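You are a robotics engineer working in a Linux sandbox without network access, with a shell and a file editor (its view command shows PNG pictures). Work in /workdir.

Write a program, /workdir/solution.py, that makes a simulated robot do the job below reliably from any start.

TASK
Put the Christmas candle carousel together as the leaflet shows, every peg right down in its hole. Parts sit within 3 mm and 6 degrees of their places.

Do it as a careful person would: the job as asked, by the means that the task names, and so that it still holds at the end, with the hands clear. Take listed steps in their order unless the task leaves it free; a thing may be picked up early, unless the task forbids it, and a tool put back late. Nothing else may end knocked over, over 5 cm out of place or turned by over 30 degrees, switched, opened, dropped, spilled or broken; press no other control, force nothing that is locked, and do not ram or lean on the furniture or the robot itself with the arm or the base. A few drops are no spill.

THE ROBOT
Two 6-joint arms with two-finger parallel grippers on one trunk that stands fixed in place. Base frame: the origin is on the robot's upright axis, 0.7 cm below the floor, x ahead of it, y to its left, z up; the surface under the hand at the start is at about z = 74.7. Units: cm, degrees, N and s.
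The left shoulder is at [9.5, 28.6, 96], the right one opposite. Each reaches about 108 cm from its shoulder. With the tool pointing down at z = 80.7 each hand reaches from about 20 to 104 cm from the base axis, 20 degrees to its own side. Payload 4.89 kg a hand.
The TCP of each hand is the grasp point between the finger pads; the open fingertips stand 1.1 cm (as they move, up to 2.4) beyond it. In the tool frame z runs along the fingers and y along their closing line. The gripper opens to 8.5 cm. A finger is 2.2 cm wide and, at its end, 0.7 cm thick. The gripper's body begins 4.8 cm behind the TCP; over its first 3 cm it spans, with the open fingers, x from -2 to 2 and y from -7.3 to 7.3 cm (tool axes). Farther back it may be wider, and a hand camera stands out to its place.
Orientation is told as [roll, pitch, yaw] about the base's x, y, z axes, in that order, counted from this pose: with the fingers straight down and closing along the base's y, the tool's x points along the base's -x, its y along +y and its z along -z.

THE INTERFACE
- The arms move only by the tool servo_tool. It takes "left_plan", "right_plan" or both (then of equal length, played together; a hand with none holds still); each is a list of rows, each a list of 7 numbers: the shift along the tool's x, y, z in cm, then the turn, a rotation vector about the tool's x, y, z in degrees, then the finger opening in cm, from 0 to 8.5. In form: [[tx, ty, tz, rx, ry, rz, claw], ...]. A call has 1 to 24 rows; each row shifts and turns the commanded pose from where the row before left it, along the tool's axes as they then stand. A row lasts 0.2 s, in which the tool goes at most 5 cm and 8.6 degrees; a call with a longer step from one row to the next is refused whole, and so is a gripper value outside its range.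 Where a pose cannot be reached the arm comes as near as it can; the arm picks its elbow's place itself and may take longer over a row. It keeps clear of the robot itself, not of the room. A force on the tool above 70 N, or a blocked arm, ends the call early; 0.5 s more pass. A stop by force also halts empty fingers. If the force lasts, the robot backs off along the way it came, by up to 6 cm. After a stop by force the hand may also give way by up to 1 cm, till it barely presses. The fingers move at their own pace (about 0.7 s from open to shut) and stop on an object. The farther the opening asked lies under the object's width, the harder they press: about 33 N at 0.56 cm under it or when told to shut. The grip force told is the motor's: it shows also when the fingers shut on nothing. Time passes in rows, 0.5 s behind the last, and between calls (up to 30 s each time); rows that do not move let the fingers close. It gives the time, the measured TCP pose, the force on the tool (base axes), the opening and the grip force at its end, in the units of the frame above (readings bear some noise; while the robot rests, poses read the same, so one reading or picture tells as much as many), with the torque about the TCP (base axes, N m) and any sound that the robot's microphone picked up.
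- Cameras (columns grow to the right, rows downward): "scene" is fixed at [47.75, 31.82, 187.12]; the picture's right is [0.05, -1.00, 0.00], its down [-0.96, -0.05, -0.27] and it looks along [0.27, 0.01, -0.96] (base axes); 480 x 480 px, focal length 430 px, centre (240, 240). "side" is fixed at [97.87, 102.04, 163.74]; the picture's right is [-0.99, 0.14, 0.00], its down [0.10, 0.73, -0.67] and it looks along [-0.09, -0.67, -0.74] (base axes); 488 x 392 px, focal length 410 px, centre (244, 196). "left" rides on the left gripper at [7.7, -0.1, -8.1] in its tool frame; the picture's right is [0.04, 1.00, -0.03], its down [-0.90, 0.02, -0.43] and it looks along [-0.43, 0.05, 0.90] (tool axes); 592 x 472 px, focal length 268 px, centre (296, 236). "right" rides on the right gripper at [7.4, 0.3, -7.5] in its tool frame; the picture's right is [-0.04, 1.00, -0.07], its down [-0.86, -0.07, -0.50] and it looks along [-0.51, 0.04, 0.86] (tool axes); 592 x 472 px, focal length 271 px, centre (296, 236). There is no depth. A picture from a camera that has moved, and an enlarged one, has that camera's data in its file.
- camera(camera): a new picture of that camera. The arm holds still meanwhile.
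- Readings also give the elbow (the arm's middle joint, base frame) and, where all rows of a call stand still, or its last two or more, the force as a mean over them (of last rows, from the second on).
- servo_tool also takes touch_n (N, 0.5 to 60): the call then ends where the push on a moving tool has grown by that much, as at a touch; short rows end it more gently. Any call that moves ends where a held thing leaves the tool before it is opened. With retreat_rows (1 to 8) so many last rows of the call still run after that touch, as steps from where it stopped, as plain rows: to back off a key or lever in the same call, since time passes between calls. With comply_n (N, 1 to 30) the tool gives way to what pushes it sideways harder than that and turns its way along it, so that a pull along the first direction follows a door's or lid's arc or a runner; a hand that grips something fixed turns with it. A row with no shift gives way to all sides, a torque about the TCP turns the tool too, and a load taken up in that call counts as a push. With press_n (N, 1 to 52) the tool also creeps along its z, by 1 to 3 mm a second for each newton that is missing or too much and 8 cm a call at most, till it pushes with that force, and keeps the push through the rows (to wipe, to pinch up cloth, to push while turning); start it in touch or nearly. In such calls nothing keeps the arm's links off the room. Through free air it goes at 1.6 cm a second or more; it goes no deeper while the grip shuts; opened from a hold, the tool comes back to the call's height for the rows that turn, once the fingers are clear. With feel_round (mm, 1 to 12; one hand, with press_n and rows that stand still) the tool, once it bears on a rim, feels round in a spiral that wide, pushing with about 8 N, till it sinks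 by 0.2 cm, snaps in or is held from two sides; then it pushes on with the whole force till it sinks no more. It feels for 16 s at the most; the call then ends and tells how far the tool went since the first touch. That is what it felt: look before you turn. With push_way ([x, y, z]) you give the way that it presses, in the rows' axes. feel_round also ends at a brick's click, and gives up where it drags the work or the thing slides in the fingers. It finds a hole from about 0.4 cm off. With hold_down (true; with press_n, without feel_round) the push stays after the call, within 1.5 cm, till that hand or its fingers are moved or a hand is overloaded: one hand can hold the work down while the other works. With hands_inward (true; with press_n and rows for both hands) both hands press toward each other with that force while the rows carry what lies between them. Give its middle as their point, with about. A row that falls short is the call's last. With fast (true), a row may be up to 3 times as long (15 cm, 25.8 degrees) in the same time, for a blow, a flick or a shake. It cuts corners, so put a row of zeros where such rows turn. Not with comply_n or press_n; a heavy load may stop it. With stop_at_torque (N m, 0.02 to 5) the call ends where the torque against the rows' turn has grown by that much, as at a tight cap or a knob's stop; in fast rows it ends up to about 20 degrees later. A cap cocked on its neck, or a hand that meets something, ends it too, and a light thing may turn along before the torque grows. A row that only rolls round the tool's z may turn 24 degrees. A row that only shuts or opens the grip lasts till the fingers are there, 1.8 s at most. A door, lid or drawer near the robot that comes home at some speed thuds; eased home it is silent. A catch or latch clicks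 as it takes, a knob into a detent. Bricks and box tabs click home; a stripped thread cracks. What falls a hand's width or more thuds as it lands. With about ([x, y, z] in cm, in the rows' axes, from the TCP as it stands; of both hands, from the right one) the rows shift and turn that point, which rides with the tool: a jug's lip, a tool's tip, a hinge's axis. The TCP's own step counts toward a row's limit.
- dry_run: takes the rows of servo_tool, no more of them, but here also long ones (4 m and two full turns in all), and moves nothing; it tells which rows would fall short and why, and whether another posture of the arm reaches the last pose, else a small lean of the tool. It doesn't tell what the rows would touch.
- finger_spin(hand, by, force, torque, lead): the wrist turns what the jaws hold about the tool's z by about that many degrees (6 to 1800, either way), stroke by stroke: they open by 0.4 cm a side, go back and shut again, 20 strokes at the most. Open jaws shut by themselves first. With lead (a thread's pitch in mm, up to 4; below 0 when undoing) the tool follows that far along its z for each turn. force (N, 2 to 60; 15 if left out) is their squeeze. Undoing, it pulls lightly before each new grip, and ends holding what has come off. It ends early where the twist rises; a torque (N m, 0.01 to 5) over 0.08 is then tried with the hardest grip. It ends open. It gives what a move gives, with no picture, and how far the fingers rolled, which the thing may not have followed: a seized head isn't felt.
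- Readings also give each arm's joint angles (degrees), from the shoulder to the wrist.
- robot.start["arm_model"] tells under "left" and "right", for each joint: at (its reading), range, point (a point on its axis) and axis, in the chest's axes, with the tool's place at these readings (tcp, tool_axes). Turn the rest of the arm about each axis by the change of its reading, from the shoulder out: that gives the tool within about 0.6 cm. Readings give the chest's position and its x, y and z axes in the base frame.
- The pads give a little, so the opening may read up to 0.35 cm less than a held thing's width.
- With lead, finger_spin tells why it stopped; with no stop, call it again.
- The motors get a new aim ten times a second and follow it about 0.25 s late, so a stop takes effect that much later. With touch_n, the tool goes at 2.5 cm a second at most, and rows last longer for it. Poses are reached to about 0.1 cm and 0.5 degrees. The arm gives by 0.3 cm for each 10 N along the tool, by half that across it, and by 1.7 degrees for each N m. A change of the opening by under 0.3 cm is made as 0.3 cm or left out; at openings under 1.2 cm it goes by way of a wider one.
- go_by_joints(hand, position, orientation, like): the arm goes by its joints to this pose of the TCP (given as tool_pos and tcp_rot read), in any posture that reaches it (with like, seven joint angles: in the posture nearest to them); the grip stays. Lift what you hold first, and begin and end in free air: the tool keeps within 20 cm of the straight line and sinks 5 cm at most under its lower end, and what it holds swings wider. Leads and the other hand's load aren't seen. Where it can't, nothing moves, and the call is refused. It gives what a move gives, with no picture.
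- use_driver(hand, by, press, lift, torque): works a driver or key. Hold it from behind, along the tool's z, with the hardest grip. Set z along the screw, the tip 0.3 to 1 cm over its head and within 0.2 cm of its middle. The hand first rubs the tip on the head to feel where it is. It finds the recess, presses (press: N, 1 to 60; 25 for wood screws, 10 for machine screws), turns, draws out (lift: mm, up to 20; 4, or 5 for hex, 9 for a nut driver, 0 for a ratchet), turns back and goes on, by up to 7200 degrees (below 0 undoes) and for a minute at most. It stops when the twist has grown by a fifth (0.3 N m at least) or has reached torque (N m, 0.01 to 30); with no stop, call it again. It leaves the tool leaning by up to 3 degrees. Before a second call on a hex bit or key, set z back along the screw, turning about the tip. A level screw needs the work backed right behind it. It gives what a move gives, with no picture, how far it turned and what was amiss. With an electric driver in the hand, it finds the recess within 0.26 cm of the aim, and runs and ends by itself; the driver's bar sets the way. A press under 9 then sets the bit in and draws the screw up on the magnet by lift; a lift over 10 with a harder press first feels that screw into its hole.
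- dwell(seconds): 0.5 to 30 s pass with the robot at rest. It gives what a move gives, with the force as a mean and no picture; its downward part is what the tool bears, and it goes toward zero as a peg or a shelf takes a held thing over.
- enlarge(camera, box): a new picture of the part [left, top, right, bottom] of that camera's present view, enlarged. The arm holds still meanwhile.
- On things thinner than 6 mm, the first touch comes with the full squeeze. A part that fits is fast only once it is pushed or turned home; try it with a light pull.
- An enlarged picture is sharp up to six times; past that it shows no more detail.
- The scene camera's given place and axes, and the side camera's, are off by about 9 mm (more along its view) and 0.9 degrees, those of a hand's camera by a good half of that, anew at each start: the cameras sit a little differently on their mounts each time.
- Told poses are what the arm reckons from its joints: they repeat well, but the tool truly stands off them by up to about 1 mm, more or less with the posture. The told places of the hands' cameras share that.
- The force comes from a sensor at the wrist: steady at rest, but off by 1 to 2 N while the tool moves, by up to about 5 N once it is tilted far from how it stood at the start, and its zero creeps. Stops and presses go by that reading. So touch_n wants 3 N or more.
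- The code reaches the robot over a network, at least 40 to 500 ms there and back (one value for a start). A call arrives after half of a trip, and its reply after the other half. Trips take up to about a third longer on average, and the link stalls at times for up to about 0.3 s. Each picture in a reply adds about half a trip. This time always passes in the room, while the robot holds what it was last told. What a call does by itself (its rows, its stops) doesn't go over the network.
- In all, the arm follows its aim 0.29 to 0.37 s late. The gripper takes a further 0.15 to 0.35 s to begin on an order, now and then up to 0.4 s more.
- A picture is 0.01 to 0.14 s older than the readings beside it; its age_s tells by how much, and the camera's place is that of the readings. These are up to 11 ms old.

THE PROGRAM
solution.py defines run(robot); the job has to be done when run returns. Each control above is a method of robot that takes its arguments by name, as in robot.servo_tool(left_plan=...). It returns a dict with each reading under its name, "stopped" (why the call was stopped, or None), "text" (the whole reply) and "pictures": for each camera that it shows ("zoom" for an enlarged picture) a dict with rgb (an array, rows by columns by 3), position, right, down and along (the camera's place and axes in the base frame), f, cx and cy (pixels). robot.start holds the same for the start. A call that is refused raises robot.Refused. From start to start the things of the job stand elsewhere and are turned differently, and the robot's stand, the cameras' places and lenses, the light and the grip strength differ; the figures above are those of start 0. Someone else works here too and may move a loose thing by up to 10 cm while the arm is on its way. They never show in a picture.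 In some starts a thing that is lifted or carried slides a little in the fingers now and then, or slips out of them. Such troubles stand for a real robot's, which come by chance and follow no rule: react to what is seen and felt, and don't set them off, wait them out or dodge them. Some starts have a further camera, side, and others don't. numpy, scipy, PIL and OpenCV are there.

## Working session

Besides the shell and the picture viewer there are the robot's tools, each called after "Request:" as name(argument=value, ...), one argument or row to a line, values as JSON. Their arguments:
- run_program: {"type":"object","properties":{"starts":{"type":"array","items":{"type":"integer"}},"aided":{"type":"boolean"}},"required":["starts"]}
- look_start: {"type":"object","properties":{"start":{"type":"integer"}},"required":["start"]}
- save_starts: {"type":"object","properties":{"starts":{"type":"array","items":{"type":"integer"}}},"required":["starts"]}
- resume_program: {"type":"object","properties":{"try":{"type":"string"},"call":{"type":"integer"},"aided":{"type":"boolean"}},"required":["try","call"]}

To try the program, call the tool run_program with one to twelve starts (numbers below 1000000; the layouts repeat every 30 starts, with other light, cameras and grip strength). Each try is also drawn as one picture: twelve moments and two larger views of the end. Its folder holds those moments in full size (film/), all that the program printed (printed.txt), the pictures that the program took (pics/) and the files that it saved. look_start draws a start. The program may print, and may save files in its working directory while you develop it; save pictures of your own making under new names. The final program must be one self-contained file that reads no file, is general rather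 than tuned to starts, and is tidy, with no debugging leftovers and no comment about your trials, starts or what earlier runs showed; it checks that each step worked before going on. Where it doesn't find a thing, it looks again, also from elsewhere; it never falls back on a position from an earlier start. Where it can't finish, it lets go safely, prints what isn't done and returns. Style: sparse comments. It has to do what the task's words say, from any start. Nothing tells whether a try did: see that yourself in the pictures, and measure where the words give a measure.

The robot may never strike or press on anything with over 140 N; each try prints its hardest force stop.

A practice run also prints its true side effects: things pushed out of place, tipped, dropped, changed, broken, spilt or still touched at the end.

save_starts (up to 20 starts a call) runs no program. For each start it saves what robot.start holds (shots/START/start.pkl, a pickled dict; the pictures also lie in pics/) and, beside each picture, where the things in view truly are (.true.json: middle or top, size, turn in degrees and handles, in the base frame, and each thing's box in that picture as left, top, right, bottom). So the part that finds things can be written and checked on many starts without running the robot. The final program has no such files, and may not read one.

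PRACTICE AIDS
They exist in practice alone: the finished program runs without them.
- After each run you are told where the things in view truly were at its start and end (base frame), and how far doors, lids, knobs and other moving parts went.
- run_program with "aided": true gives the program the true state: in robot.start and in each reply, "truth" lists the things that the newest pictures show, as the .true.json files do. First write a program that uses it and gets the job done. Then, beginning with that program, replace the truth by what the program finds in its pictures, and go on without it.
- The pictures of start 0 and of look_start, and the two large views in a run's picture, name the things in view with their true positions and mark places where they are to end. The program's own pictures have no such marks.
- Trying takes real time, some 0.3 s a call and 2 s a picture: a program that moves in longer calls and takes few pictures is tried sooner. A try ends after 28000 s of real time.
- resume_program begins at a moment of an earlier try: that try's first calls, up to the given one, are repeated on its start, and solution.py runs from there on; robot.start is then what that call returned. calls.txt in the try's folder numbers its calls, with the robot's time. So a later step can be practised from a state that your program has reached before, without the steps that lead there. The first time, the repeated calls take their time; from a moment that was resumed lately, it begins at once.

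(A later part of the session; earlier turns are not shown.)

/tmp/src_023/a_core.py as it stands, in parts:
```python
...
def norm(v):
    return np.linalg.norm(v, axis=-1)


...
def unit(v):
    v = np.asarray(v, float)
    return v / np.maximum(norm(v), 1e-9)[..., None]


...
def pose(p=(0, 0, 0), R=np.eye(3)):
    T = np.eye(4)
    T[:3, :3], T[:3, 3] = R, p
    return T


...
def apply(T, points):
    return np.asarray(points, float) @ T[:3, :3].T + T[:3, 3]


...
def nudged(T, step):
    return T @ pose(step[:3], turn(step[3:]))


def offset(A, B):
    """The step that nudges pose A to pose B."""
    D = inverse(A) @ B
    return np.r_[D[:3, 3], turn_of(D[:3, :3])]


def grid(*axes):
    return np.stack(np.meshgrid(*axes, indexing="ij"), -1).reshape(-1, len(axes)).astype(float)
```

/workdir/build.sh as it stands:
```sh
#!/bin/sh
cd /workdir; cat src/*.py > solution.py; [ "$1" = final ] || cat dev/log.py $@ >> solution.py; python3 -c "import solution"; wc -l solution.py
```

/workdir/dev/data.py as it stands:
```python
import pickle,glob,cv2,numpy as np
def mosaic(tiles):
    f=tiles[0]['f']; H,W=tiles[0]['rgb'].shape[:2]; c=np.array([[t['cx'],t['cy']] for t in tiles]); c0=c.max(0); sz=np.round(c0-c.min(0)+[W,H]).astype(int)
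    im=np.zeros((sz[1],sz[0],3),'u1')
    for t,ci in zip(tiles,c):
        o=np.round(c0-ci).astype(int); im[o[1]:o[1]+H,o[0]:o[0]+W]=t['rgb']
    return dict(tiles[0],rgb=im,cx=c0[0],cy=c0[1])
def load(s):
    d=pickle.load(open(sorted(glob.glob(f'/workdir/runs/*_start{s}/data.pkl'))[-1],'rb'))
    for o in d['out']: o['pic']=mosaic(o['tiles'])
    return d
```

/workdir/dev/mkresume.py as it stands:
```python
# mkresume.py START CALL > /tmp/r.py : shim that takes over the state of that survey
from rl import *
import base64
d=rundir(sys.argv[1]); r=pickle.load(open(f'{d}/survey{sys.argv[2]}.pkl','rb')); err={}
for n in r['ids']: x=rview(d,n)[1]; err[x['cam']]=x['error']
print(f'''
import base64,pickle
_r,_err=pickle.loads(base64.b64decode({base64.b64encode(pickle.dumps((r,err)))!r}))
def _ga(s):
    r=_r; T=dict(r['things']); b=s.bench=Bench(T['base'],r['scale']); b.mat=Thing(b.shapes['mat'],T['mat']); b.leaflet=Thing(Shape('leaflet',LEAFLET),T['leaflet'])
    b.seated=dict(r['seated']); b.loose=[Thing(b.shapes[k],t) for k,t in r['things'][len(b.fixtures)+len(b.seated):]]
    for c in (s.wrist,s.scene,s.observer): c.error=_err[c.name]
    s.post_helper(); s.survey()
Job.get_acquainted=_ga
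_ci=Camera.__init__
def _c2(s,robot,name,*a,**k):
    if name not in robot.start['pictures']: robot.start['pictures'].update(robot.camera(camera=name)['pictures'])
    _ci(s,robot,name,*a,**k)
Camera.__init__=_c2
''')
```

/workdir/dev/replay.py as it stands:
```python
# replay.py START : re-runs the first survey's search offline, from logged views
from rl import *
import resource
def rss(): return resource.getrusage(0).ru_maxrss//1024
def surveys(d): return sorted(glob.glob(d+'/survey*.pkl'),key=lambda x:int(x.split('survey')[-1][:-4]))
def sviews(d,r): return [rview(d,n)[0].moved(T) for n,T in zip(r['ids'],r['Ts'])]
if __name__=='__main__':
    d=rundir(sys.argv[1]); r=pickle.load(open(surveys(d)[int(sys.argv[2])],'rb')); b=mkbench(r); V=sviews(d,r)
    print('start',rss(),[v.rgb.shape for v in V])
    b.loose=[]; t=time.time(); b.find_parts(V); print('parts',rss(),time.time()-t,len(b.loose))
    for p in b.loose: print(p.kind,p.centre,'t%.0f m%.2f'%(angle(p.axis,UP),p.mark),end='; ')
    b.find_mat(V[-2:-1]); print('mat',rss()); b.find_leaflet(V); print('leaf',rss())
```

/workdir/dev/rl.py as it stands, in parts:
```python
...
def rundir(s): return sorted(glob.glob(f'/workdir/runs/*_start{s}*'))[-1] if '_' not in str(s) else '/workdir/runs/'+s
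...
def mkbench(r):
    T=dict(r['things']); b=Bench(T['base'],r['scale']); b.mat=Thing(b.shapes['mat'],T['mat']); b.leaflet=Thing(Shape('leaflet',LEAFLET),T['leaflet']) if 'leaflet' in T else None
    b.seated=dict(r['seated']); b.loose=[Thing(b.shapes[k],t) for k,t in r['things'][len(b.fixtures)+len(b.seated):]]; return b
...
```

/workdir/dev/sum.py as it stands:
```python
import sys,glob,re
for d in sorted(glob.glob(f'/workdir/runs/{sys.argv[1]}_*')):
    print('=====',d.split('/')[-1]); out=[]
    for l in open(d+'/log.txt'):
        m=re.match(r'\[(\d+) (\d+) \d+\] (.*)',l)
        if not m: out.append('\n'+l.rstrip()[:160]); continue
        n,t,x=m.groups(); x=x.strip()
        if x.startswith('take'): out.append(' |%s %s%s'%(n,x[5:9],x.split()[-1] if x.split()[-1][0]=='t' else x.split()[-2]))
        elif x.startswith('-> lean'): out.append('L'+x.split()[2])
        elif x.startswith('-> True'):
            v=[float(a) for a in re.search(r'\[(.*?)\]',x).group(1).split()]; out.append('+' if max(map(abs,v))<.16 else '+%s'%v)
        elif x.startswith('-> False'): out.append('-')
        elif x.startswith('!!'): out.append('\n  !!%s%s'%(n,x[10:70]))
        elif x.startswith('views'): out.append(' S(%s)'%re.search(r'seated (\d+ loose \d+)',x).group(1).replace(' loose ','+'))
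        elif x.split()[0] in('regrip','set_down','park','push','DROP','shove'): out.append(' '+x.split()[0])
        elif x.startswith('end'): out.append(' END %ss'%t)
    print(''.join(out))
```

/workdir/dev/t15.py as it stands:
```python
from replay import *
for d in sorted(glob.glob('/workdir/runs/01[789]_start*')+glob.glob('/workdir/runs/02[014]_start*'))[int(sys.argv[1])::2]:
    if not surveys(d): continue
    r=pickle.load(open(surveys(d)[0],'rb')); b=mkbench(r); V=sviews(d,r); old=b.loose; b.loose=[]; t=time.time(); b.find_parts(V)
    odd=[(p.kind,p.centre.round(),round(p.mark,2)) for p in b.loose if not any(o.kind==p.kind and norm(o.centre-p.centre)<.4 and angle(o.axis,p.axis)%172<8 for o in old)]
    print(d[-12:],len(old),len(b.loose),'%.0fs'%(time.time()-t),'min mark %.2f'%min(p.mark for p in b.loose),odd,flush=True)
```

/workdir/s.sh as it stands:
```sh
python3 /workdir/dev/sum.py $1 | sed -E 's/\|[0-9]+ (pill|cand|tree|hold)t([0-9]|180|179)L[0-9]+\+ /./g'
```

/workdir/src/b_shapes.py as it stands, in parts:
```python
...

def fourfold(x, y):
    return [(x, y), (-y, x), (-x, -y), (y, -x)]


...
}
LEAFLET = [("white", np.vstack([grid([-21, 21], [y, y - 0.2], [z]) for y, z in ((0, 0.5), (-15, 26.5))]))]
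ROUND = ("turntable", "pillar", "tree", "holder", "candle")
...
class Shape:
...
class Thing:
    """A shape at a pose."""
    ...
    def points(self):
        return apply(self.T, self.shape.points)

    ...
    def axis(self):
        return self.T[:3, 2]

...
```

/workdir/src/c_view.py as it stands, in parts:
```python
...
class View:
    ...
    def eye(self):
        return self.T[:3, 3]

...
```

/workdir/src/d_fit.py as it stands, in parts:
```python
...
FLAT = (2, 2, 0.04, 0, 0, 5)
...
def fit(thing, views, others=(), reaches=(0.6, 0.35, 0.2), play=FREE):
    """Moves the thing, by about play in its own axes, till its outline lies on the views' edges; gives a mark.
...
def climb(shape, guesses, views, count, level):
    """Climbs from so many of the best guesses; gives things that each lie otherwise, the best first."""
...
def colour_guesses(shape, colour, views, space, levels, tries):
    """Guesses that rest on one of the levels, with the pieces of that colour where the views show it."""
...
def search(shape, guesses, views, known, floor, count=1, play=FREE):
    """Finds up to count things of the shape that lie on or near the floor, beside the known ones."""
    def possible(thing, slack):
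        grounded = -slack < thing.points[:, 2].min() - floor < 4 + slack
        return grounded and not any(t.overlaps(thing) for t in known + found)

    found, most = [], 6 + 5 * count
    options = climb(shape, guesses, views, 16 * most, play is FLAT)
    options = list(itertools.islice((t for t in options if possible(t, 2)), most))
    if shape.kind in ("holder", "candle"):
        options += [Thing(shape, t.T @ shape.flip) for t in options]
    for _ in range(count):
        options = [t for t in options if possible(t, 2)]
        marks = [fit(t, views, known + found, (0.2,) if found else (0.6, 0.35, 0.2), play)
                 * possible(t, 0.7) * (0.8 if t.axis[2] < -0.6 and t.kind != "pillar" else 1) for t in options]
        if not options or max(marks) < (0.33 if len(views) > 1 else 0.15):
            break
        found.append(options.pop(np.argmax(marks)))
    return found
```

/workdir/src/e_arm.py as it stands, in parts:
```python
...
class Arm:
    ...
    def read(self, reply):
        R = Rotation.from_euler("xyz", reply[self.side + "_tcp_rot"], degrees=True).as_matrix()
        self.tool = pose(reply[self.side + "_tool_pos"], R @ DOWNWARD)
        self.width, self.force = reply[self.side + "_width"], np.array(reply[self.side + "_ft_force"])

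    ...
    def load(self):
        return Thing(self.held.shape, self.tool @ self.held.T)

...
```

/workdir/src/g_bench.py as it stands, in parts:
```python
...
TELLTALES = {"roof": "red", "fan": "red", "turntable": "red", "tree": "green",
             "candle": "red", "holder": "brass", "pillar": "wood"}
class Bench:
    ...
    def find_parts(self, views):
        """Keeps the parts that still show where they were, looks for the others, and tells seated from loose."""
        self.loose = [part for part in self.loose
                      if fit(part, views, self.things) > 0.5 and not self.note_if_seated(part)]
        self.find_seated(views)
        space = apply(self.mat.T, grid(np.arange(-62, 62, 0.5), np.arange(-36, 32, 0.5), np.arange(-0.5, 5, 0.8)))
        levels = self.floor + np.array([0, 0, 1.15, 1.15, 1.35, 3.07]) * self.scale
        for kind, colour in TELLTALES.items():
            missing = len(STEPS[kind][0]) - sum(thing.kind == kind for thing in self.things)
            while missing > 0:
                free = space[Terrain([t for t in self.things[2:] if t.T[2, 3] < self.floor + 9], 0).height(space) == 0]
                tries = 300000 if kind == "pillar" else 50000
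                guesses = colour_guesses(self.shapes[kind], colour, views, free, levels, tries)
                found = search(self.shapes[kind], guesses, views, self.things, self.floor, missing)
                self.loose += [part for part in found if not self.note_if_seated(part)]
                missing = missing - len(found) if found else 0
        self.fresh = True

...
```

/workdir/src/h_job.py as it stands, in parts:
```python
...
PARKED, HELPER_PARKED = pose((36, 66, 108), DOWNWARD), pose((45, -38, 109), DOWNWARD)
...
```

```bash
cd /workdir; ./s.sh 025 | cut -c1-600; grep -B1 -A6 "seize tree" runs/025_start198/log.txt | head -9 | cut -c1-150; cd dev; python3 - <<'E'
from replay import *
import common
for s in (201,186,193,194,171,176,158,162):
    d=rundir(s); r=pickle.load(open(surveys(d)[0],'rb')); b=mkbench(r); V=sviews(d,r)
    # look for every kind on the leaflet alone
    P=apply(b.leaflet.T,np.array([(x,-15*u,.5+26*u) for x in np.arange(-21,21,.4) for u in np.arange(0,.3,.012)]))
    n=b.leaflet.T[:3,:3]@unit([0,26,15]); out=[]
    for kind in ('holder','candle','tree'):
        g=colour_guesses(b.shapes[kind],TELLTALES[kind],V,P,b.floor+np.arange(0,4.5,.5),30000)
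        for t in search(b.shapes[kind],g,V,[x for x in b.things if x is not b.leaflet],b.floor,2): out.append((kind,round(t.mark,2),'off %.2f low %.1f'%((t.centre-P[0])@n,t.points[:,2].min()-b.floor)))
    near=min(b.loose,key=lambda t:(t.centre-P[0])@n)
    print(s,out,'| nearest real',near.kind,'%.1f'%((near.centre-P[0])@n),flush=True)
E
```

```text
===== 025_start198
 S(8+11) park |45 treet99L100 set_down |56 treet100L100 regrip |74 treet71L40-+[-0.03, -0.18, -0.01] ..|136 holdt1L0 S(11+8) |187 holdt48L30+ |201 holdt111L100 regrip
  !!211 the holder has slipped out of the fingers S(12+7) park |252 holdt112L105 set_down |265 holdt112L100 regrip |283 holdt71L30+ ....S(17+2) |402 rooft0L5-+ |427 fan@t1L40+ S(19+0) END 1318s
[52 718 767]    servo {'touch_n': 6}  F [0.3, 0.2, 1.7] w 3.89
[52 718 767] seize tree@[58.4 11.3 75.5] t100 
[53 721 774]     left w 2.28 F [-0.4  1.4  5.7]
[53 721 774]    -> lean 100 w 2.28 q [-18.   0.   0.  17.]
[53 721 774] set_down  
[55 726 784]    servo {'touch_n': 4} stopped in row 9 ( F [0.2, 1.1, 1.5] w 2.28
[55 726 784]    FULL stopped in row 9 (left hand): the force on the tool changed by as much as was asked; the commanded pose now lies on the row's lin
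[56 727 786] take tree@[61.  27.2 74.4] t100 
--
201 [('holder', np.float64(0.51), 'off 0.01 low 3.1'), ('holder', np.float64(0.47), 'off 0.26 low 4.1')] | nearest real pillar 16.4
186 [('candle', np.float64(0.36), 'off -1.09 low 2.7'), ('candle', np.float64(0.36), 'off -0.08 low 3.0'), ('tree', np.float64(0.34), 'off -0.61 low 3.9')] | nearest real fan 1.7
193 [('holder', np.float64(0.43), 'off -0.94 low 2.5'), ('holder', np.float64(0.38), 'off -1.39 low 2.0'), ('candle', np.float64(0.35), 'off -1.36 low 2.3'), ('candle', np.float64(0.34), 'off -1.48 low 4.5')] | nearest real fan -0.9
194 [('holder', np.float64(0.36), 'off -0.54 low 3.5'), ('holder', np.float64(0.34), 'off -0.93 low 2.3'), ('candle', np.float64(0.38), 'off -1.16 low 3.2'), ('candle', np.float64(0.36), 'off -1.40 low 2.3'), ('tree', np.float64(0.34), 'off -1.03 low 3.1')] | nearest real turntable 0.7
171 [('holder', np.float64(0.33), 'off -0.13 low 3.8'), ('candle', np.float64(0.39), 'off -0.97 low 3.5'), ('candle', np.float64(0.38), 'off -1.59 low 2.9')] | nearest real pillar 16.5
176 [('candle', np.float64(0.38), 'off -1.34 low 2.9'), ('candle', np.float64(0.34), 'off -0.33 low 3.4')] | nearest real holder 8.0
158 [('candle', np.float64(0.35), 'off -1.55 low 4.1')] | nearest real fan 5.2
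162 [('holder', np.float64(0.36), 'off -0.77 low 2.6'), ('holder', np.float64(0.35), 'off -0.91 low 2.4'), ('candle', np.float64(0.38), 'off -1.66 low 2.5'), ('candle', np.float64(0.38), 'off -1.20 low 4.4')] | nearest real fan 4.6
```

```bash
cd /workdir; python3 - <<'E'
import sys,re,glob; sys.path.insert(0,'dev'); from ed import sub
sub('b','''def fourfold(''','''def slope(front, back):
    return np.vstack([grid([-21, 21], [y + front, y - back], [z]) for y, z in ((0, 0.5), (-15, 26.5))])


def fourfold(''')
sub('b','''LEAFLET = [("white", np.vstack([grid([-21, 21], [y, y - 0.2], [z]) for y, z in ((0, 0.5), (-15, 26.5))]))]''',
'''# The leaflet, and the space in which the parts printed on it seem to lie.
LEAFLET, PRINTED = [("white", slope(0, 0.2))], [("white", slope(0.35, 8))]''')
sub('g','''        for kind, colour in TELLTALES.items():''','''        printed = [Thing(Shape("printed", PRINTED), self.leaflet.T)] if self.leaflet else []
        for kind, colour in TELLTALES.items():''')
sub('g','''views, self.things, self.floor, missing)''','''views, self.things + printed, self.floor, missing)''')
s=open('src/d_fit.py').read(); a=s.index('    found, most = [], 6 + 5 * count')
s=s[:a]+'''    found, flips = [], [np.eye(4), shape.flip] if shape.kind in ("holder", "candle") else [np.eye(4)]
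    pool = climb(shape, guesses, views, 96 + 80 * count, play is FLAT)
    pool = [Thing(shape, thing.T @ flip) for thing in pool for flip in flips]
    for missing in range(count, 0, -1):
        options = (t for t in pool if t not in found and possible(t, 2))
        options = list(itertools.islice(options, (6 + 5 * missing) * len(flips)))
        marks = [fit(t, views, known + found, (0.2,) if t.shown else (0.6, 0.35, 0.2), play)
                 * possible(t, 0.7) * (0.8 if t.axis[2] < -0.6 and t.kind != "pillar" else 1) for t in options]
        if not options or max(marks) < (0.33 if len(views) > 1 else 0.15):
            break
        found.append(options[np.argmax(marks)])
    return found


'''; open('src/d_fit.py','w').write(s)
E
awk -F'[][ ]' '$2>=196 && $2<=212 || $2>=136 && $2<=148' runs/025_start198/log.txt | cut -c1-170; cd dev; (python3 t15.py 0 > /tmp/a0 & python3 t15.py 1 > /tmp/a1; wait); sort /tmp/a0 /tmp/a1
```

```text
[136 860 979] take holder@[ 53.5 -11.5  74.6] t1 
[140 870 989]    fit examine holder [33, 34] d [-0.03  0.03  0.03] [ 1.1  0.1 -0. ] sup 0.92 shown 2.00
[140 870 989]    fit check tree [33, 34] d [ 0.02 -0.01  0.01] [-0.1  0.   0. ] sup 0.25 shown 0.40
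[142 875 994]    fit take holder [33, 34, 35] d [-0.01 -0.01  0.05] [-0.2  0.4  0. ] sup 0.92 shown 3.00
[142 875 994]    fit take holder [35] d [ 0.   -0.01  0.  ] [-0.1 -0.2  0. ] sup 0.95 shown 1.00
[144 878 996]    servo {'touch_n': 6}  F [-0.3, 1.0, 1.2] w 3.4
[144 878 996] seize holder@[ 53.4 -11.5  74.7] t0 
[145 880 998]     left w 1.84 F [0.2 1.  1.3]
[145 880 998]    -> lean 0 w 1.84 q [-38.   0.   0. -14.]
[146 882 1000]    servo {} stopped in row 6 ( F [-0.3, 0.8, 0.3] w 1.0
[146 882 1000]    FULL stopped in row 6 (left hand): the held thing left the tool; the commanded pose is now the measured one
[146 882 1000] survey
[198 937 1075]    fit measure group [46] d [-0.01 -0.07  0.01] [ 0.  -0.   0.1] sup 0.81 shown 0.28
[198 937 1075]    fit aligned group [47] d [-0.06  0.05  0.01] [ 0. -0. -0.] sup 0.79 shown 0.99
[198 937 1076]    fit find_held holder [46, 47] d [-0.02  0.    0.02] [-0.2  0.7  0. ] sup 0.79 shown 1.31
[198 937 1076]    fit find_held holder [46, 47] d [-0.02  0.01  0.01] [-0.1  0.1  0. ] sup 0.79 shown 1.32
[198 937 1076] press_in   
[200 941 1084]    servo {'touch_n': 6} stopped in row 8 ( F [0.0, 2.3, 0.4] w 1.84
[200 941 1084]    -> True off [-0.03 -0.04 -0.05] q [ 16. -18. -24.  52.]
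[201 943 1088] take holder@[55.9 -9.4 74.7] t111 
[205 950 1095]    fit examine holder [48, 49] d [ 0.01 -0.01  0.06] [-0.8 -0.6  0. ] sup 0.80 shown 2.00
[205 950 1095]    fit check tree [48, 49] d [-0.01  0.   -0.01] [-0.  0.  0.] sup 0.26 shown 0.38
[207 953 1098]    fit take holder [48, 49, 50] d [-0.02 -0.03  0.01] [ 0.2  0.4 -0. ] sup 0.82 shown 3.00
[207 953 1098]    fit take holder [50] d [-0.02 -0.02  0.04] [-0.1 -0.2 -0. ] sup 0.91 shown 1.00
[209 956 1101]    servo {'touch_n': 6}  F [-0.1, 1.3, 0.7] w 3.48
[209 956 1101] seize holder@[55.9 -9.5 74.7] t111 
[210 959 1104]     left w 1.8 F [-0.2  1.3  0.6]
[210 959 1104]    -> lean 100 w 1.8 q [-30.  -4. -11.  71.]
[210 959 1104] regrip 
[211 960 1107]    servo {} stopped in row 5 ( F [0.0, 1.7, 0.6] w 0.48
[211 960 1107] !! SETBACK the holder has slipped out of the fingers 
[211 960 1107] survey
017_start151 19 19 32s min mark 0.56 []
017_start153 19 19 31s min mark 0.58 []
017_start155 19 19 30s min mark 0.65 []
017_start156 19 19 32s min mark 0.57 []
017_start170 19 19 31s min mark 0.53 []
018_start157 19 19 29s min mark 0.60 []
018_start158 19 19 28s min mark 0.51 []
018_start162 19 19 29s min mark 0.65 []
018_start164 19 19 27s min mark 0.52 []
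018_start168 19 19 27s min mark 0.59 []
018_start184 19 19 27s min mark 0.56 []
019_start171 19 19 28s min mark 0.63 []
019_start173 19 19 27s min mark 0.56 []
019_start175 19 19 27s min mark 0.65 []
019_start176 19 19 28s min mark 0.51 []
019_start177 19 19 28s min mark 0.62 []
019_start179 19 19 26s min mark 0.61 []
020_start180 19 19 29s min mark 0.56 []
020_start182 19 19 29s min mark 0.46 []
020_start190 19 19 28s min mark 0.63 []
020_start196 19 19 28s min mark 0.50 []
020_start202 19 19 30s min mark 0.55 []
021_start181 19 19 30s min mark 0.59 []
021_start187 19 19 27s min mark 0.53 []
021_start189 19 19 28s min mark 0.47 []
021_start198 19 19 28s min mark 0.60 []
021_start205 19 19 27s min mark 0.60 []
024_start186 19 19 27s min mark 0.63 []
024_start193 19 19 29s min mark 0.58 []
024_start194 19 19 26s min mark 0.59 []
024_start198 19 19 29s min mark 0.59 []
024_start201 18 19 29s min mark 0.51 [('holder', array([63., 15., 77.]), np.float64(0.51))]
```

```bash
cd /workdir; ./build.sh; cp -r src /tmp/src_026
```

```text
1782 solution.py
```

Request:
run_program(
  starts=[226,232,220,230,219,210],
)

```text
start 226: the program ran to its end; ended at 861 s after 455 calls; force stops 0; side effects: none; picture: runs/026_start226/film.png
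truly, at the start (base frame, cm): carousel fan middle [111.9, 50.1, 78.3], turned 43.0 degrees; carousel roof middle [88.5, 49.5, 77.2], turned 158.0 degrees; snowman turntable middle [108.6, 25.3, 76.7], turned -139.0 degrees; carousel base middle [81.9, 31.8, 76.9], turned -53.0 degrees; carousel pillar middle [75.2, 13.9, 82.0], turned -21.0 degrees; candle holder middle [54.7, 24.9, 77.3], turned -165.0 degrees; carousel candle middle [70.6, 18.5, 79.0], turned 19.0 degrees; wooden fir tree middle [90.6, 23.1, 77.8], turned -5.0 degrees; carousel pillar middle [70.6, 9.3, 82.0], turned 125.0 degrees; candle holder middle [56.0, -10.8, 76.2], turned -86.0 degrees; carousel candle middle [66.1, 13.9, 79.0], turned -6.0 degrees; wooden fir tree middle [71.4, 13.7, 79.0], turned 45.0 degrees; carousel pillar middle [66.0, 4.8, 82.0], turned -135.0 degrees; candle holder middle [45.6, 9.6, 77.3], turned 36.0 degrees; carousel candle middle [61.5, 9.4, 79.0], turned -135.0 degrees; wooden fir tree middle [41.0, 13.4, 77.8], turned -116.0 degrees
truly, at the end (base frame, cm): carousel fan middle [81.9, 31.8, 93.9], turned 54.0 degrees; carousel roof middle [81.9, 31.8, 88.7], turned 127.0 degrees; snowman turntable middle [81.9, 31.8, 84.9], turned -50.0 degrees; carousel base middle [81.9, 31.8, 76.9], turned -53.0 degrees; carousel pillar middle [81.2, 26.7, 82.7], turned 69.0 degrees; candle holder middle [72.5, 33.2, 78.2], turned -160.0 degrees; carousel candle middle [72.5, 33.2, 81.3], turned 34.0 degrees; wooden fir tree middle [87.5, 36.0, 79.9], turned 98.0 degrees; carousel pillar middle [82.7, 37.0, 82.7], turned -161.0 degrees; candle holder middle [91.4, 30.5, 78.2], turned -80.0 degrees; carousel candle middle [91.4, 30.4, 81.3], turned 19.0 degrees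; wooden fir tree middle [77.8, 37.4, 79.9], turned -124.0 degrees; carousel pillar middle [76.7, 32.6, 82.7], turned -104.0 degrees; candle holder middle [83.3, 41.2, 78.2], turned -24.0 degrees; carousel candle middle [83.3, 41.2, 81.3], turned -59.0 degrees; wooden fir tree middle [86.1, 26.3, 79.9], turned 27.0 degrees
The carousel is complete.

start 232: the program ran to its end; ended at 817 s after 468 calls; force stops 0; side effects: none; picture: runs/026_start232/film.png
truly, at the start (base frame, cm): carousel fan middle [109.8, 58.6, 78.1], turned -127.0 degrees; carousel roof middle [82.5, 55.8, 76.9], turned 59.0 degrees; snowman turntable middle [103.6, 34.4, 82.5], turned 6.0 degrees; carousel base middle [80.1, 30.5, 76.6], turned -135.0 degrees; carousel pillar middle [75.6, 14.7, 82.0], turned -139.0 degrees; candle holder middle [54.7, 18.6, 76.7], turned -61.0 degrees; carousel candle middle [72.2, 17.8, 78.9], turned -179.0 degrees; wooden fir tree middle [61.4, 13.1, 77.4], turned -139.0 degrees; carousel pillar middle [70.8, 9.6, 82.0], turned 134.0 degrees; candle holder middle [44.1, 9.2, 77.0], turned -113.0 degrees; carousel candle middle [65.7, 14.3, 78.9], turned 164.0 degrees; wooden fir tree middle [45.0, 16.6, 78.8], turned 16.0 degrees; carousel pillar middle [67.1, 1.7, 81.8], turned 154.0 degrees; candle holder middle [58.1, -3.3, 77.0], turned 167.0 degrees; carousel candle middle [60.2, 11.8, 78.9], turned 35.0 degrees; wooden fir tree middle [63.4, 36.5, 78.8], turned -71.0 degrees
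truly, at the end (base frame, cm): carousel fan middle [80.2, 30.6, 94.9], turned -117.0 degrees; carousel roof middle [80.1, 30.6, 89.3], turned 45.0 degrees; snowman turntable middle [80.2, 30.6, 85.2], turned 31.0 degrees; carousel base middle [80.2, 30.6, 76.6], turned -135.0 degrees; carousel pillar middle [85.8, 30.5, 82.8], turned -128.0 degrees; candle holder middle [69.9, 30.5, 78.0], turned -8.0 degrees; carousel candle middle [80.1, 20.3, 81.2], turned -94.0 degrees; wooden fir tree middle [85.5, 35.9, 79.8], turned 122.0 degrees; carousel pillar middle [80.2, 36.2, 82.8], turned -135.0 degrees; candle holder middle [80.2, 20.3, 78.0], turned -29.0 degrees; carousel candle middle [90.5, 30.6, 81.2], turned -158.0 degrees; wooden fir tree middle [85.4, 25.3, 79.8], turned 168.0 degrees; carousel pillar middle [74.6, 30.6, 82.8], turned -176.0 degrees; candle holder middle [80.2, 40.8, 78.0], turned 132.0 degrees; carousel candle middle [69.9, 30.5, 81.2], turned 70.0 degrees; wooden fir tree middle [74.9, 35.9, 79.8], turned -128.0 degrees
The carousel is complete.

start 220: the program ran to its end; ended at 718 s after 529 calls; force stops 0; side effects: none; picture: runs/026_start220/film.png
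truly, at the start (base frame, cm): carousel fan middle [108.4, 57.6, 78.3], turned -5.0 degrees; carousel roof middle [84.3, 45.3, 77.2], turned 141.0 degrees; snowman turntable middle [99.3, 31.9, 84.1], turned -71.0 degrees; carousel base middle [90.8, 17.2, 76.6], turned 40.0 degrees; carousel pillar middle [76.1, 10.4, 82.0], turned 127.0 degrees; candle holder middle [54.2, 10.8, 77.3], turned 71.0 degrees; carousel candle middle [71.3, 14.8, 79.1], turned 57.0 degrees; wooden fir tree middle [75.1, 46.8, 77.8], turned 63.0 degrees; carousel pillar middle [71.8, 5.5, 82.0], turned 43.0 degrees; candle holder middle [68.1, 33.9, 77.3], turned 9.0 degrees; carousel candle middle [66.9, 9.9, 79.1], turned 174.0 degrees; wooden fir tree middle [44.5, 7.7, 79.0], turned 177.0 degrees; carousel pillar middle [67.4, 0.6, 82.0], turned -134.0 degrees; candle holder middle [62.4, 32.6, 76.2], turned 74.0 degrees; carousel candle middle [62.5, 5.0, 79.1], turned 170.0 degrees; wooden fir tree middle [50.8, -4.0, 77.8], turned -67.0 degrees
truly, at the end (base frame, cm): carousel fan middle [81.6, 28.1, 94.1], turned -14.0 degrees; carousel roof middle [81.6, 28.1, 88.9], turned 130.0 degrees; snowman turntable middle [81.6, 28.1, 85.0], turned -67.0 degrees; carousel base middle [81.6, 28.2, 76.9], turned 40.0 degrees; carousel pillar middle [82.1, 33.4, 82.8], turned -144.0 degrees; candle holder middle [80.7, 18.5, 78.2], turned 166.0 degrees; carousel candle middle [80.7, 18.5, 81.3], turned 1.0 degrees; wooden fir tree middle [86.1, 22.7, 79.9], turned -175.0 degrees; carousel pillar middle [81.1, 22.9, 82.8], turned -22.0 degrees; candle holder middle [82.5, 37.8, 78.2], turned -71.0 degrees; carousel candle middle [72.0, 29.1, 81.3], turned -167.0 degrees; wooden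 fir tree middle [76.2, 23.7, 79.9], turned -115.0 degrees; carousel pillar middle [86.9, 27.6, 82.8], turned -112.0 degrees; candle holder middle [72.0, 29.1, 78.2], turned 68.0 degrees; carousel candle middle [91.2, 27.2, 81.3], turned -146.0 degrees; wooden fir tree middle [87.0, 32.6, 79.9], turned 171.0 degrees
Looking again: the base can't be pushed on
The carousel is complete.

start 230: the program ran to its end; ended at 1035 s after 607 calls; force stops 0; side effects: none; picture: runs/026_start230/film.png
truly, at the start (base frame, cm): carousel fan middle [111.4, 40.8, 77.7], turned -170.0 degrees; carousel roof middle [89.9, 30.6, 76.5], turned -131.0 degrees; snowman turntable middle [109.0, 19.2, 83.9], turned -50.0 degrees; carousel base middle [95.7, 11.4, 76.2], turned -48.0 degrees; carousel pillar middle [85.9, -5.7, 81.6], turned -70.0 degrees; candle holder middle [54.8, 0.4, 75.2], turned -139.0 degrees; carousel candle middle [79.3, 0.8, 78.5], turned -175.0 degrees; wooden fir tree middle [57.7, -7.7, 78.4], turned 101.0 degrees; carousel pillar middle [81.0, -10.6, 81.6], turned -154.0 degrees; candle holder middle [79.9, 22.2, 76.6], turned 174.0 degrees; carousel candle middle [73.9, -4.8, 78.5], turned 140.0 degrees; wooden fir tree middle [76.7, 7.1, 78.4], turned -18.0 degrees; carousel pillar middle [76.1, -15.4, 81.6], turned -135.0 degrees; candle holder middle [62.3, 4.6, 76.6], turned 48.0 degrees; carousel candle middle [71.3, -10.5, 78.5], turned -135.0 degrees; wooden fir tree middle [87.0, -1.8, 78.4], turned 37.0 degrees
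truly, at the end (base frame, cm): carousel fan middle [81.5, 16.6, 94.3], turned 169.0 degrees; carousel roof middle [81.5, 16.7, 88.8], turned -138.0 degrees; snowman turntable middle [81.5, 16.7, 84.7], turned -52.0 degrees; carousel base middle [81.5, 16.7, 76.2], turned -48.0 degrees; carousel pillar middle [75.9, 17.0, 82.3], turned -57.0 degrees; candle holder middle [91.6, 16.1, 77.6], turned -32.0 degrees; carousel candle middle [91.6, 16.2, 80.8], turned -142.0 degrees; wooden fir tree middle [86.3, 11.2, 79.3], turned -100.0 degrees; carousel pillar middle [81.7, 22.2, 82.3], turned -178.0 degrees; candle holder middle [80.9, 6.5, 77.6], turned 120.0 degrees; carousel candle middle [80.9, 6.5, 80.8], turned 123.0 degrees; wooden fir tree middle [76.5, 22.2, 79.3], turned 43.0 degrees; carousel pillar middle [81.2, 11.2, 82.3], turned -56.0 degrees; candle holder middle [71.3, 17.2, 77.6], turned 60.0 degrees; carousel candle middle [82.0, 26.9, 80.8], turned 175.0 degrees; wooden fir tree middle [86.9, 21.6, 79.3], turned -80.0 degrees
Looking again: the tree is no longer where it was
The carousel is complete.

start 219: the program ran to its end; ended at 755 s after 547 calls; force stops 0; side effects: none; picture: runs/026_start219/film.png
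truly, at the start (base frame, cm): carousel fan middle [111.1, 52.8, 78.2], turned 79.0 degrees; carousel roof middle [87.5, 59.7, 77.0], turned -44.0 degrees; snowman turntable middle [95.6, 36.6, 84.1], turned -90.0 degrees; carousel base middle [88.7, 24.6, 76.8], turned -34.0 degrees; carousel pillar middle [74.0, 12.8, 81.9], turned -135.0 degrees; candle holder middle [57.3, 11.9, 77.3], turned -22.0 degrees; carousel candle middle [70.8, 15.0, 79.0], turned 149.0 degrees; wooden fir tree middle [70.4, 38.4, 78.9], turned -14.0 degrees; carousel pillar middle [66.9, 8.9, 81.7], turned 17.0 degrees; candle holder middle [75.0, 32.4, 77.2], turned -136.0 degrees; carousel candle middle [64.8, 12.7, 79.0], turned -133.0 degrees; wooden fir tree middle [44.0, -1.5, 77.7], turned 32.0 degrees; carousel pillar middle [65.3, 1.5, 81.9], turned -27.0 degrees; candle holder middle [53.6, -9.1, 76.1], turned 77.0 degrees; carousel candle middle [60.2, 8.1, 79.0], turned 120.0 degrees; wooden fir tree middle [64.1, 31.7, 78.9], turned -155.0 degrees
truly, at the end (base frame, cm): carousel fan middle [81.4, 29.7, 93.9], turned 56.0 degrees; carousel roof middle [81.4, 29.8, 88.7], turned -124.0 degrees; snowman turntable middle [81.4, 29.7, 84.8], turned -89.0 degrees; carousel base middle [81.4, 29.7, 76.8], turned -34.0 degrees; carousel pillar middle [80.4, 34.9, 82.6], turned 169.0 degrees; candle holder middle [79.5, 39.2, 78.1], turned -36.0 degrees; carousel candle middle [79.5, 39.1, 81.2], turned 102.0 degrees; wooden fir tree middle [77.5, 24.0, 79.8], turned 44.0 degrees; carousel pillar middle [82.4, 24.6, 82.6], turned -35.0 degrees; candle holder middle [72.0, 27.9, 78.1], turned -139.0 degrees; carousel candle middle [72.0, 27.9, 81.2], turned -124.0 degrees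; wooden fir tree middle [85.3, 35.5, 79.8], turned -54.0 degrees; carousel pillar middle [76.2, 28.7, 82.6], turned -27.0 degrees; candle holder middle [83.2, 20.3, 78.1], turned -163.0 degrees; carousel candle middle [83.3, 20.4, 81.2], turned 90.0 degrees; wooden fir tree middle [87.2, 25.8, 79.8], turned -15.0 degrees
Looking again: the base can't be pushed on
Looking again: the arm stopped: it fell short
The carousel is complete.

start 210: the program ran to its end; ended at 761 s after 466 calls; force stops 0; side effects: none; picture: runs/026_start210/film.png
truly, at the start (base frame, cm): carousel fan middle [106.6, 59.1, 78.4], turned 116.0 degrees; carousel roof middle [80.4, 58.1, 76.9], turned -137.0 degrees; snowman turntable middle [88.9, 46.7, 84.5], turned -132.0 degrees; carousel base middle [79.9, 30.2, 76.9], turned -123.0 degrees; carousel pillar middle [75.4, 13.1, 82.3], turned -7.0 degrees; candle holder middle [71.0, 49.2, 76.1], turned 38.0 degrees; carousel candle middle [72.1, 16.0, 79.2], turned -83.0 degrees; wooden fir tree middle [56.0, 15.7, 79.1], turned -83.0 degrees; carousel pillar middle [70.8, 7.9, 82.3], turned -131.0 degrees; candle holder middle [42.0, 11.2, 77.3], turned -166.0 degrees; carousel candle middle [63.1, 13.2, 79.2], turned 53.0 degrees; wooden fir tree middle [57.9, -6.2, 79.1], turned 12.0 degrees; carousel pillar middle [64.8, 4.3, 82.1], turned 63.0 degrees; candle holder middle [68.7, 40.1, 77.3], turned 135.0 degrees; carousel candle middle [61.8, 4.7, 79.2], turned 158.0 degrees; wooden fir tree middle [47.7, 26.4, 75.8], turned 42.0 degrees
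truly, at the end (base frame, cm): carousel fan middle [80.0, 30.3, 95.2], turned 93.0 degrees; carousel roof middle [80.0, 30.3, 89.6], turned 147.0 degrees; snowman turntable middle [80.0, 30.2, 85.5], turned -146.0 degrees; carousel base middle [79.9, 30.2, 76.9], turned -123.0 degrees; carousel pillar middle [85.5, 31.4, 83.1], turned 3.0 degrees; candle holder middle [69.9, 28.1, 78.3], turned -55.0 degrees; carousel candle middle [69.9, 28.1, 81.6], turned -69.0 degrees; wooden fir tree middle [73.7, 34.3, 80.1], turned -93.0 degrees; carousel pillar middle [78.8, 35.7, 83.1], turned -178.0 degrees; candle holder middle [77.8, 40.2, 78.3], turned 165.0 degrees; carousel candle middle [77.8, 40.3, 81.6], turned -13.0 degrees; wooden fir tree middle [86.2, 26.2, 80.1], turned -157.0 degrees; carousel pillar middle [81.1, 24.7, 83.1], turned 22.0 degrees; candle holder middle [82.1, 20.2, 78.3], turned -160.0 degrees; carousel candle middle [90.0, 32.3, 81.6], turned 174.0 degrees; wooden fir tree middle [75.9, 24.0, 80.1], turned -7.0 degrees
The carousel is complete.
```

```bash
cd /workdir; ./s.sh 026 | cut -c1-600; d=runs/026_start219; grep -B9 "fell short" $d/log.txt | cut -c1-800; grep -B4 "can't be pushed" runs/026*/log.txt | cut -c1-170
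```

```text
===== 026_start210
 S(0+19) |56 turnt0L0+ .......|178 treet100L90 regrip |196 treet71L35+ ...|258 holdt108L100 regrip |276 holdt71L40-+ ....S(17+2) |397 rooft10L0+ |412 fan@t1L30+ S(19+0) END 761s
===== 026_start219
 S(0+19) push park |54 holdt1L0 set_down push
  !!69 the base can't be pushed on S(0+19) push
  !!113 the arm stopped: it fell short time_s: 149.8 left_tool_pos: S(0+19) |152 turnt0L10+ ...|211 pillt56L105 regrip |229 pillt71L35+ .......|356 holdt48L50-+ ....S(17+2) |476 rooft12L0+ |492 fan@t0L40+ S(19+0) END 755s
===== 026_start220
 S(0+19) push park |54 rooft1L0 set_down push park |65 holdt0L0 set_down push
  !!82 the base can't be pushed on S(0+19) push S(0+19) |164 turnt0L20+ ................S(17+2) |459 rooft0L0+ |474 fan@t0L35+ S(19+0) END 718s
===== 026_start226
 S(0+19) park |56 turnt100L125 set_down |68 turnt101L105 regrip |87 turnt71L35+ ................S(17+2) |386 rooft1L0+ |401 fan@t0L45+ S(19+0) END 861s
===== 026_start230
 S(0+19) push park |56 rooft1L0 set_down push park |67 holdt0L0 set_down push S(0+19) push park |124 treet1L5 set_down push park |135 candt0
  !!139 the tree is no longer where it was S(0+19) push park |177 candt0L0 set_down push park |188 holdt1L0 set_down push S(0+19) |243 turnt0L40+ .......|364 treet100L60+ ...|424 holdt47L25+ ....S(17+2) |538 rooft0L0+ |553 fan@t0L40+ S(19+0) END 1034s
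===== 026_start232
 S(0+19) |56 turnt22L40+ .....|147 treet0L10-+ .park |183 candt2L5 set_down |195 treet63L75 regrip |213 treet71L35-+[-0.16, -0.02, 0.04] ...|286 holdt49L5+ ....S(17+2) |399 rooft1L10+ |414 fan@t1L40+ S(19+0) END 817s
[108 126 229]    fit find_base group [20, 21, 22, 23, 24, 25, 26] d [-0.12 -0.2   0.07] [-0.8 -0.1  0.5] sup 0.31 shown 6.55
[108 126 229]    fit find_base group [20, 21, 22, 23, 24, 25, 26] d [ 0.   -0.09  0.09] [-0.6 -0.2  0.4] sup 0.30 shown 6.73
[108 126 229] find_parts 
[108 126 235]    views [20, 21, 22, 23, 24, 25, 26] scale 0.969 base@[85.3 27.1 76.8] t0 mat z 75.83 seated 0 loose 19 roof@[87.6 59.8 76.9] t12 m0.67; fan@[111.2  52.9  78. ] t0 m0.67; turntable@[95.6 36.6 84. ] t0 m0.67; tree@[44.  -1.5 77.6] t0 m0.74; tree@[52.  22.6 78.8] t1 m0.74; tree@[70.4 38.4 78.7] t0 m0.77; tree@[64.1 31.7 78.7] t0 m0.77; candle@[55.7  3.4 78.7] t2 m0.68; candle@[64.9 12.8 78.6] t1 m0.65; candle@[60.3  8.  78.6] t1 m0.61; candle@[70.9 15.  78.8] t2 m0.60; holder@[53.6 -9.2 76. ] t0 m0.76; holder@[74.  17.5 77.2] t1 m0.68; holder@[57.4 11.8 77.2] t12 m0.62; pillar@[60.3 -1.1 81.8] t0 m0.73; pillar@[74.  12.8 81.8] t0 m0.76; pillar@[66.9  9.  81.6] t0 m0.72; holder@[33.2 -4.8 76. ] t1 m0.68; pillar@[68.5 -1.9 79.2] t56 m0.67
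[108 126 235] move_base
[108 126 236] push base@[85.3 27.1 76.8] t0    
[110 141 249]    servo {'touch_n': 6}  F [-0.4, 0.6, 0.6] w 8.53
[111 144 257]    servo {'touch_n': 18}  F [5.2, -3.7, 4.7] w 8.53
[112 145 259] survey
[113 150 264] !! SETBACK the arm stopped: it fell short time_s: 149.8 left_tool_pos: [35.86, 66.36, 107.04] left_tcp_rot: [-0.5, -0.9, -0.3] left_ft_force: [0.1, 0.1, -0.2] left_moment: [-0.01, 0.0, 0.0] left_width: 8.53 left_grip_force: 0.0 left_joint angles: [-60.2, -17.6, 0.0, 115.4, 97.8, 89.0, -60.5] left_elbow: [0.2, 30.5, 136.5] right_tool_pos: [44.18, -29.54, 107.69] right_tcp_rot: [-5.1, -47.6, 71.9] right_ft_force: [1.6, -0.9, -0.8] right_moment: [0.09, 0.01, 0.14] right_width: 8.53 right_grip_force: 0.0 right_joint angles: [-32.8, -29.0, 0.0, 130.4, 92.9, 42.8, -106.2] right_elbow: [-10.9, -30.31, 133.21] left joints allow a turn about the tool's z of: [110.0, -230.0] chest position: [-0.01, -0.01, 96.01] chest axes: [[1.0, 0.0001, 0.0], [-0.0001, 1.0, 0.0], [0.0, 0.0, 1.0]]
runs/026_start219/log.txt-[65 90 165] move_base
runs/026_start219/log.txt-[65 90 166] push base@[88.7 24.6 76.7] t0    
runs/026_start219/log.txt-[68 99 175]    servo {'touch_n': 6}  F [-0.2, 1.3, 0.6] w 8.53
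runs/026_start219/log.txt-[69 102 182]    servo {'touch_n': 18} stopped in row 15  F [-0.4, 0.7, 0.3] w 8.53
runs/026_start219/log.txt:[69 102 182] !! SETBACK the base can't be pushed on 
--
runs/026_start220/log.txt-[80 122 208]    servo {'touch_n': 6}  F [0.2, 1.0, 0.4] w 8.53
runs/026_start220/log.txt-[81 126 219]    servo {'touch_n': 18}  F [2.7, -4.0, 5.3] w 8.53
runs/026_start220/log.txt-[82 129 225]    servo {'touch_n': 18} stopped in row 8 ( F [0.2, 1.0, 0.3] w 8.53
runs/026_start220/log.txt-[82 129 225]    FULL stopped in row 8 (left hand): the force on the tool changed by as much as was asked; the commanded pose now lies on the row
runs/026_start220/log.txt:[82 129 225] !! SETBACK the base can't be pushed on 
```

```bash
cd /workdir; grep -h FULL runs/02[3-6]*/log.txt | sed 's/.*FULL//; s/row [0-9]* //' | sort | uniq -c; cd dev; python3 - <<'E'
from replay import *
for d in sorted(glob.glob('/workdir/runs/02[0-6]_start*')):
    out=[]
    for f in surveys(d)[1:8]:
        r=pickle.load(open(f,'rb')); x=pickle.load(open(f'{d}/views/{r["ids"][0]:03d}.pkl','rb')); m=offset(PARKED,x['tool']); out.append('%d:%.1f/%.1f'%(x['call'],norm(m[:3]),norm(m[3:])))
    print(d[-12:],*out)
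E
```

```text
     31  stopped in (left hand): the force on the tool changed by as much as was asked; the commanded pose now lies on the row's line, as far along as the tool got
      2  stopped in (left hand): the held thing left the tool; the commanded pose is now the measured one
020_start180 103:0.1/0.3 151:0.1/0.2 398:0.1/0.2 538:0.3/0.4 586:0.2/0.4 723:0.3/0.4 792:0.2/0.3
020_start182 82:0.2/0.1 148:0.3/0.5 199:0.2/0.5 571:0.3/0.8 622:0.3/0.5 707:0.3/0.9 778:0.4/0.6
020_start190 68:0.1/0.2 121:0.5/0.6 163:0.6/0.8 226:0.5/0.6 274:0.5/0.8 378:0.5/0.9 421:0.6/0.7
020_start196 127:0.1/0.4 191:0.2/0.4 415:0.5/0.5 464:0.5/0.5 582:0.5/0.5 651:0.4/0.4
020_start202 91:0.1/0.1 375:0.4/0.6 426:0.5/0.4 487:0.5/0.5 615:0.3/0.5 686:0.3/0.3
021_start181 76:0.1/0.3 237:0.2/0.2 355:0.5/0.5 536:0.5/0.7 587:0.6/0.7 654:0.6/0.7 709:0.7/0.8
021_start187 71:0.2/0.3 192:0.1/0.5 283:0.1/0.2 380:0.4/0.3 426:0.3/0.5 494:0.3/0.2 534:0.1/0.5
021_start189 81:1.0/0.9 126:1.0/0.9 177:0.9/0.8 303:0.3/0.5 389:0.2/0.6 430:0.1/0.4 471:0.1/0.4
021_start198 75:0.1/0.2 222:0.1/0.1 366:0.1/0.3 422:0.2/0.2 643:0.2/0.6 873:0.4/0.7 1020:0.4/0.7
021_start205 73:0.1/0.2 232:0.1/0.4 352:0.1/0.2 400:0.1/0.2 443:0.1/0.2 491:0.1/0.5
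022_start187
022_start205
023_start183 152:0.1/0.2 267:0.2/0.4 318:0.3/0.4 369:0.2/0.5 530:0.2/0.3 601:0.1/0.4
023_start187 146:0.2/0.4 253:0.1/0.2 299:0.1/0.4 456:0.4/0.5 522:0.3/0.4
023_start198 106:0.2/0.3 201:0.1/0.3 282:0.2/0.4 393:0.6/0.6 439:0.8/0.7 515:0.7/0.6 556:0.7/0.6
023_start205 149:0.2/0.4 239:0.2/0.3 277:0.2/0.2 315:0.3/0.1 353:0.2/0.3 391:0.2/0.1 429:0.2/0.5
024_start186 172:0.2/0.3 290:0.2/0.4 341:0.2/0.6 502:0.1/0.9 569:0.2/0.4 624:0.2/0.5
024_start193 153:0.2/0.4 434:0.2/0.3 498:0.2/0.4 550:0.2/0.4
024_start194 170:0.0/0.2 286:0.1/0.3 335:0.2/0.2 494:0.1/0.1 563:0.2/0.5
024_start198 110:0.2/0.2 155:0.2/0.4 281:0.0/0.2 398:0.2/0.2 442:0.1/0.1 483:0.1/0.3 524:0.2/0.2
024_start201 97:0.1/0.2 221:0.2/0.3 401:0.1/0.4 454:0.1/0.3 598:0.2/0.5 663:0.2/0.2 716:0.2/0.4
025_start198 156:0.0/0.3 221:0.0/0.2 371:0.2/0.1 452:0.3/0.2
026_start210 366:0.6/0.7 434:0.5/0.7
026_start219 79:1.0/0.8 123:0.1/0.6 447:0.5/0.4 517:0.6/0.4
026_start220 92:0.5/0.9 135:0.5/0.6 430:0.5/0.5 499:0.5/0.9
026_start226 355:0.3/0.5 423:0.5/0.4
026_start230 93:0.3/0.4 146:0.2/0.5 212:0.0/0.4 507:0.7/0.6 575:0.7/0.9
026_start232 368:0.3/0.6 436:0.3/0.5
```

```bash
cd /workdir; python3 - <<'E'
import sys,re,glob; sys.path.insert(0,'dev'); from ed import sub
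sub('e','''            self.aim = pose(self.tool[:3, 3], (self.aim if norm(miss[3:]) < 1 else self.tool)[:3, :3])
''','''            self.aim = pose(self.tool[:3, 3], (self.aim if norm(miss[3:]) < 1 else self.tool)[:3, :3])
        elif len(chunk) == len(poses):
            self.aim = nudged(self.aim, 0.3 * miss)
''')
sub('e','''class Arm:
''','''class Arm:
    """One arm: tool is its measured pose, aim is the commanded one as far as that is known."""

''')
sub('h','self.lookout.T)) > 0.1:','self.lookout.T)) > 3:')
sub('h','PATIENCE = 6','PATIENCE = 10')
E
./build.sh; grep -n "\.aim" src/h_job.py
```

```text
1786 solution.py
334:        if norm(offset(helper.aim, self.lookout.T)) > 3:
335:            helper.go(helper.aim @ pose(-UP * (8 if helper.aim[2, 2] > -0.9 else 20)), self.lookout.T)
```

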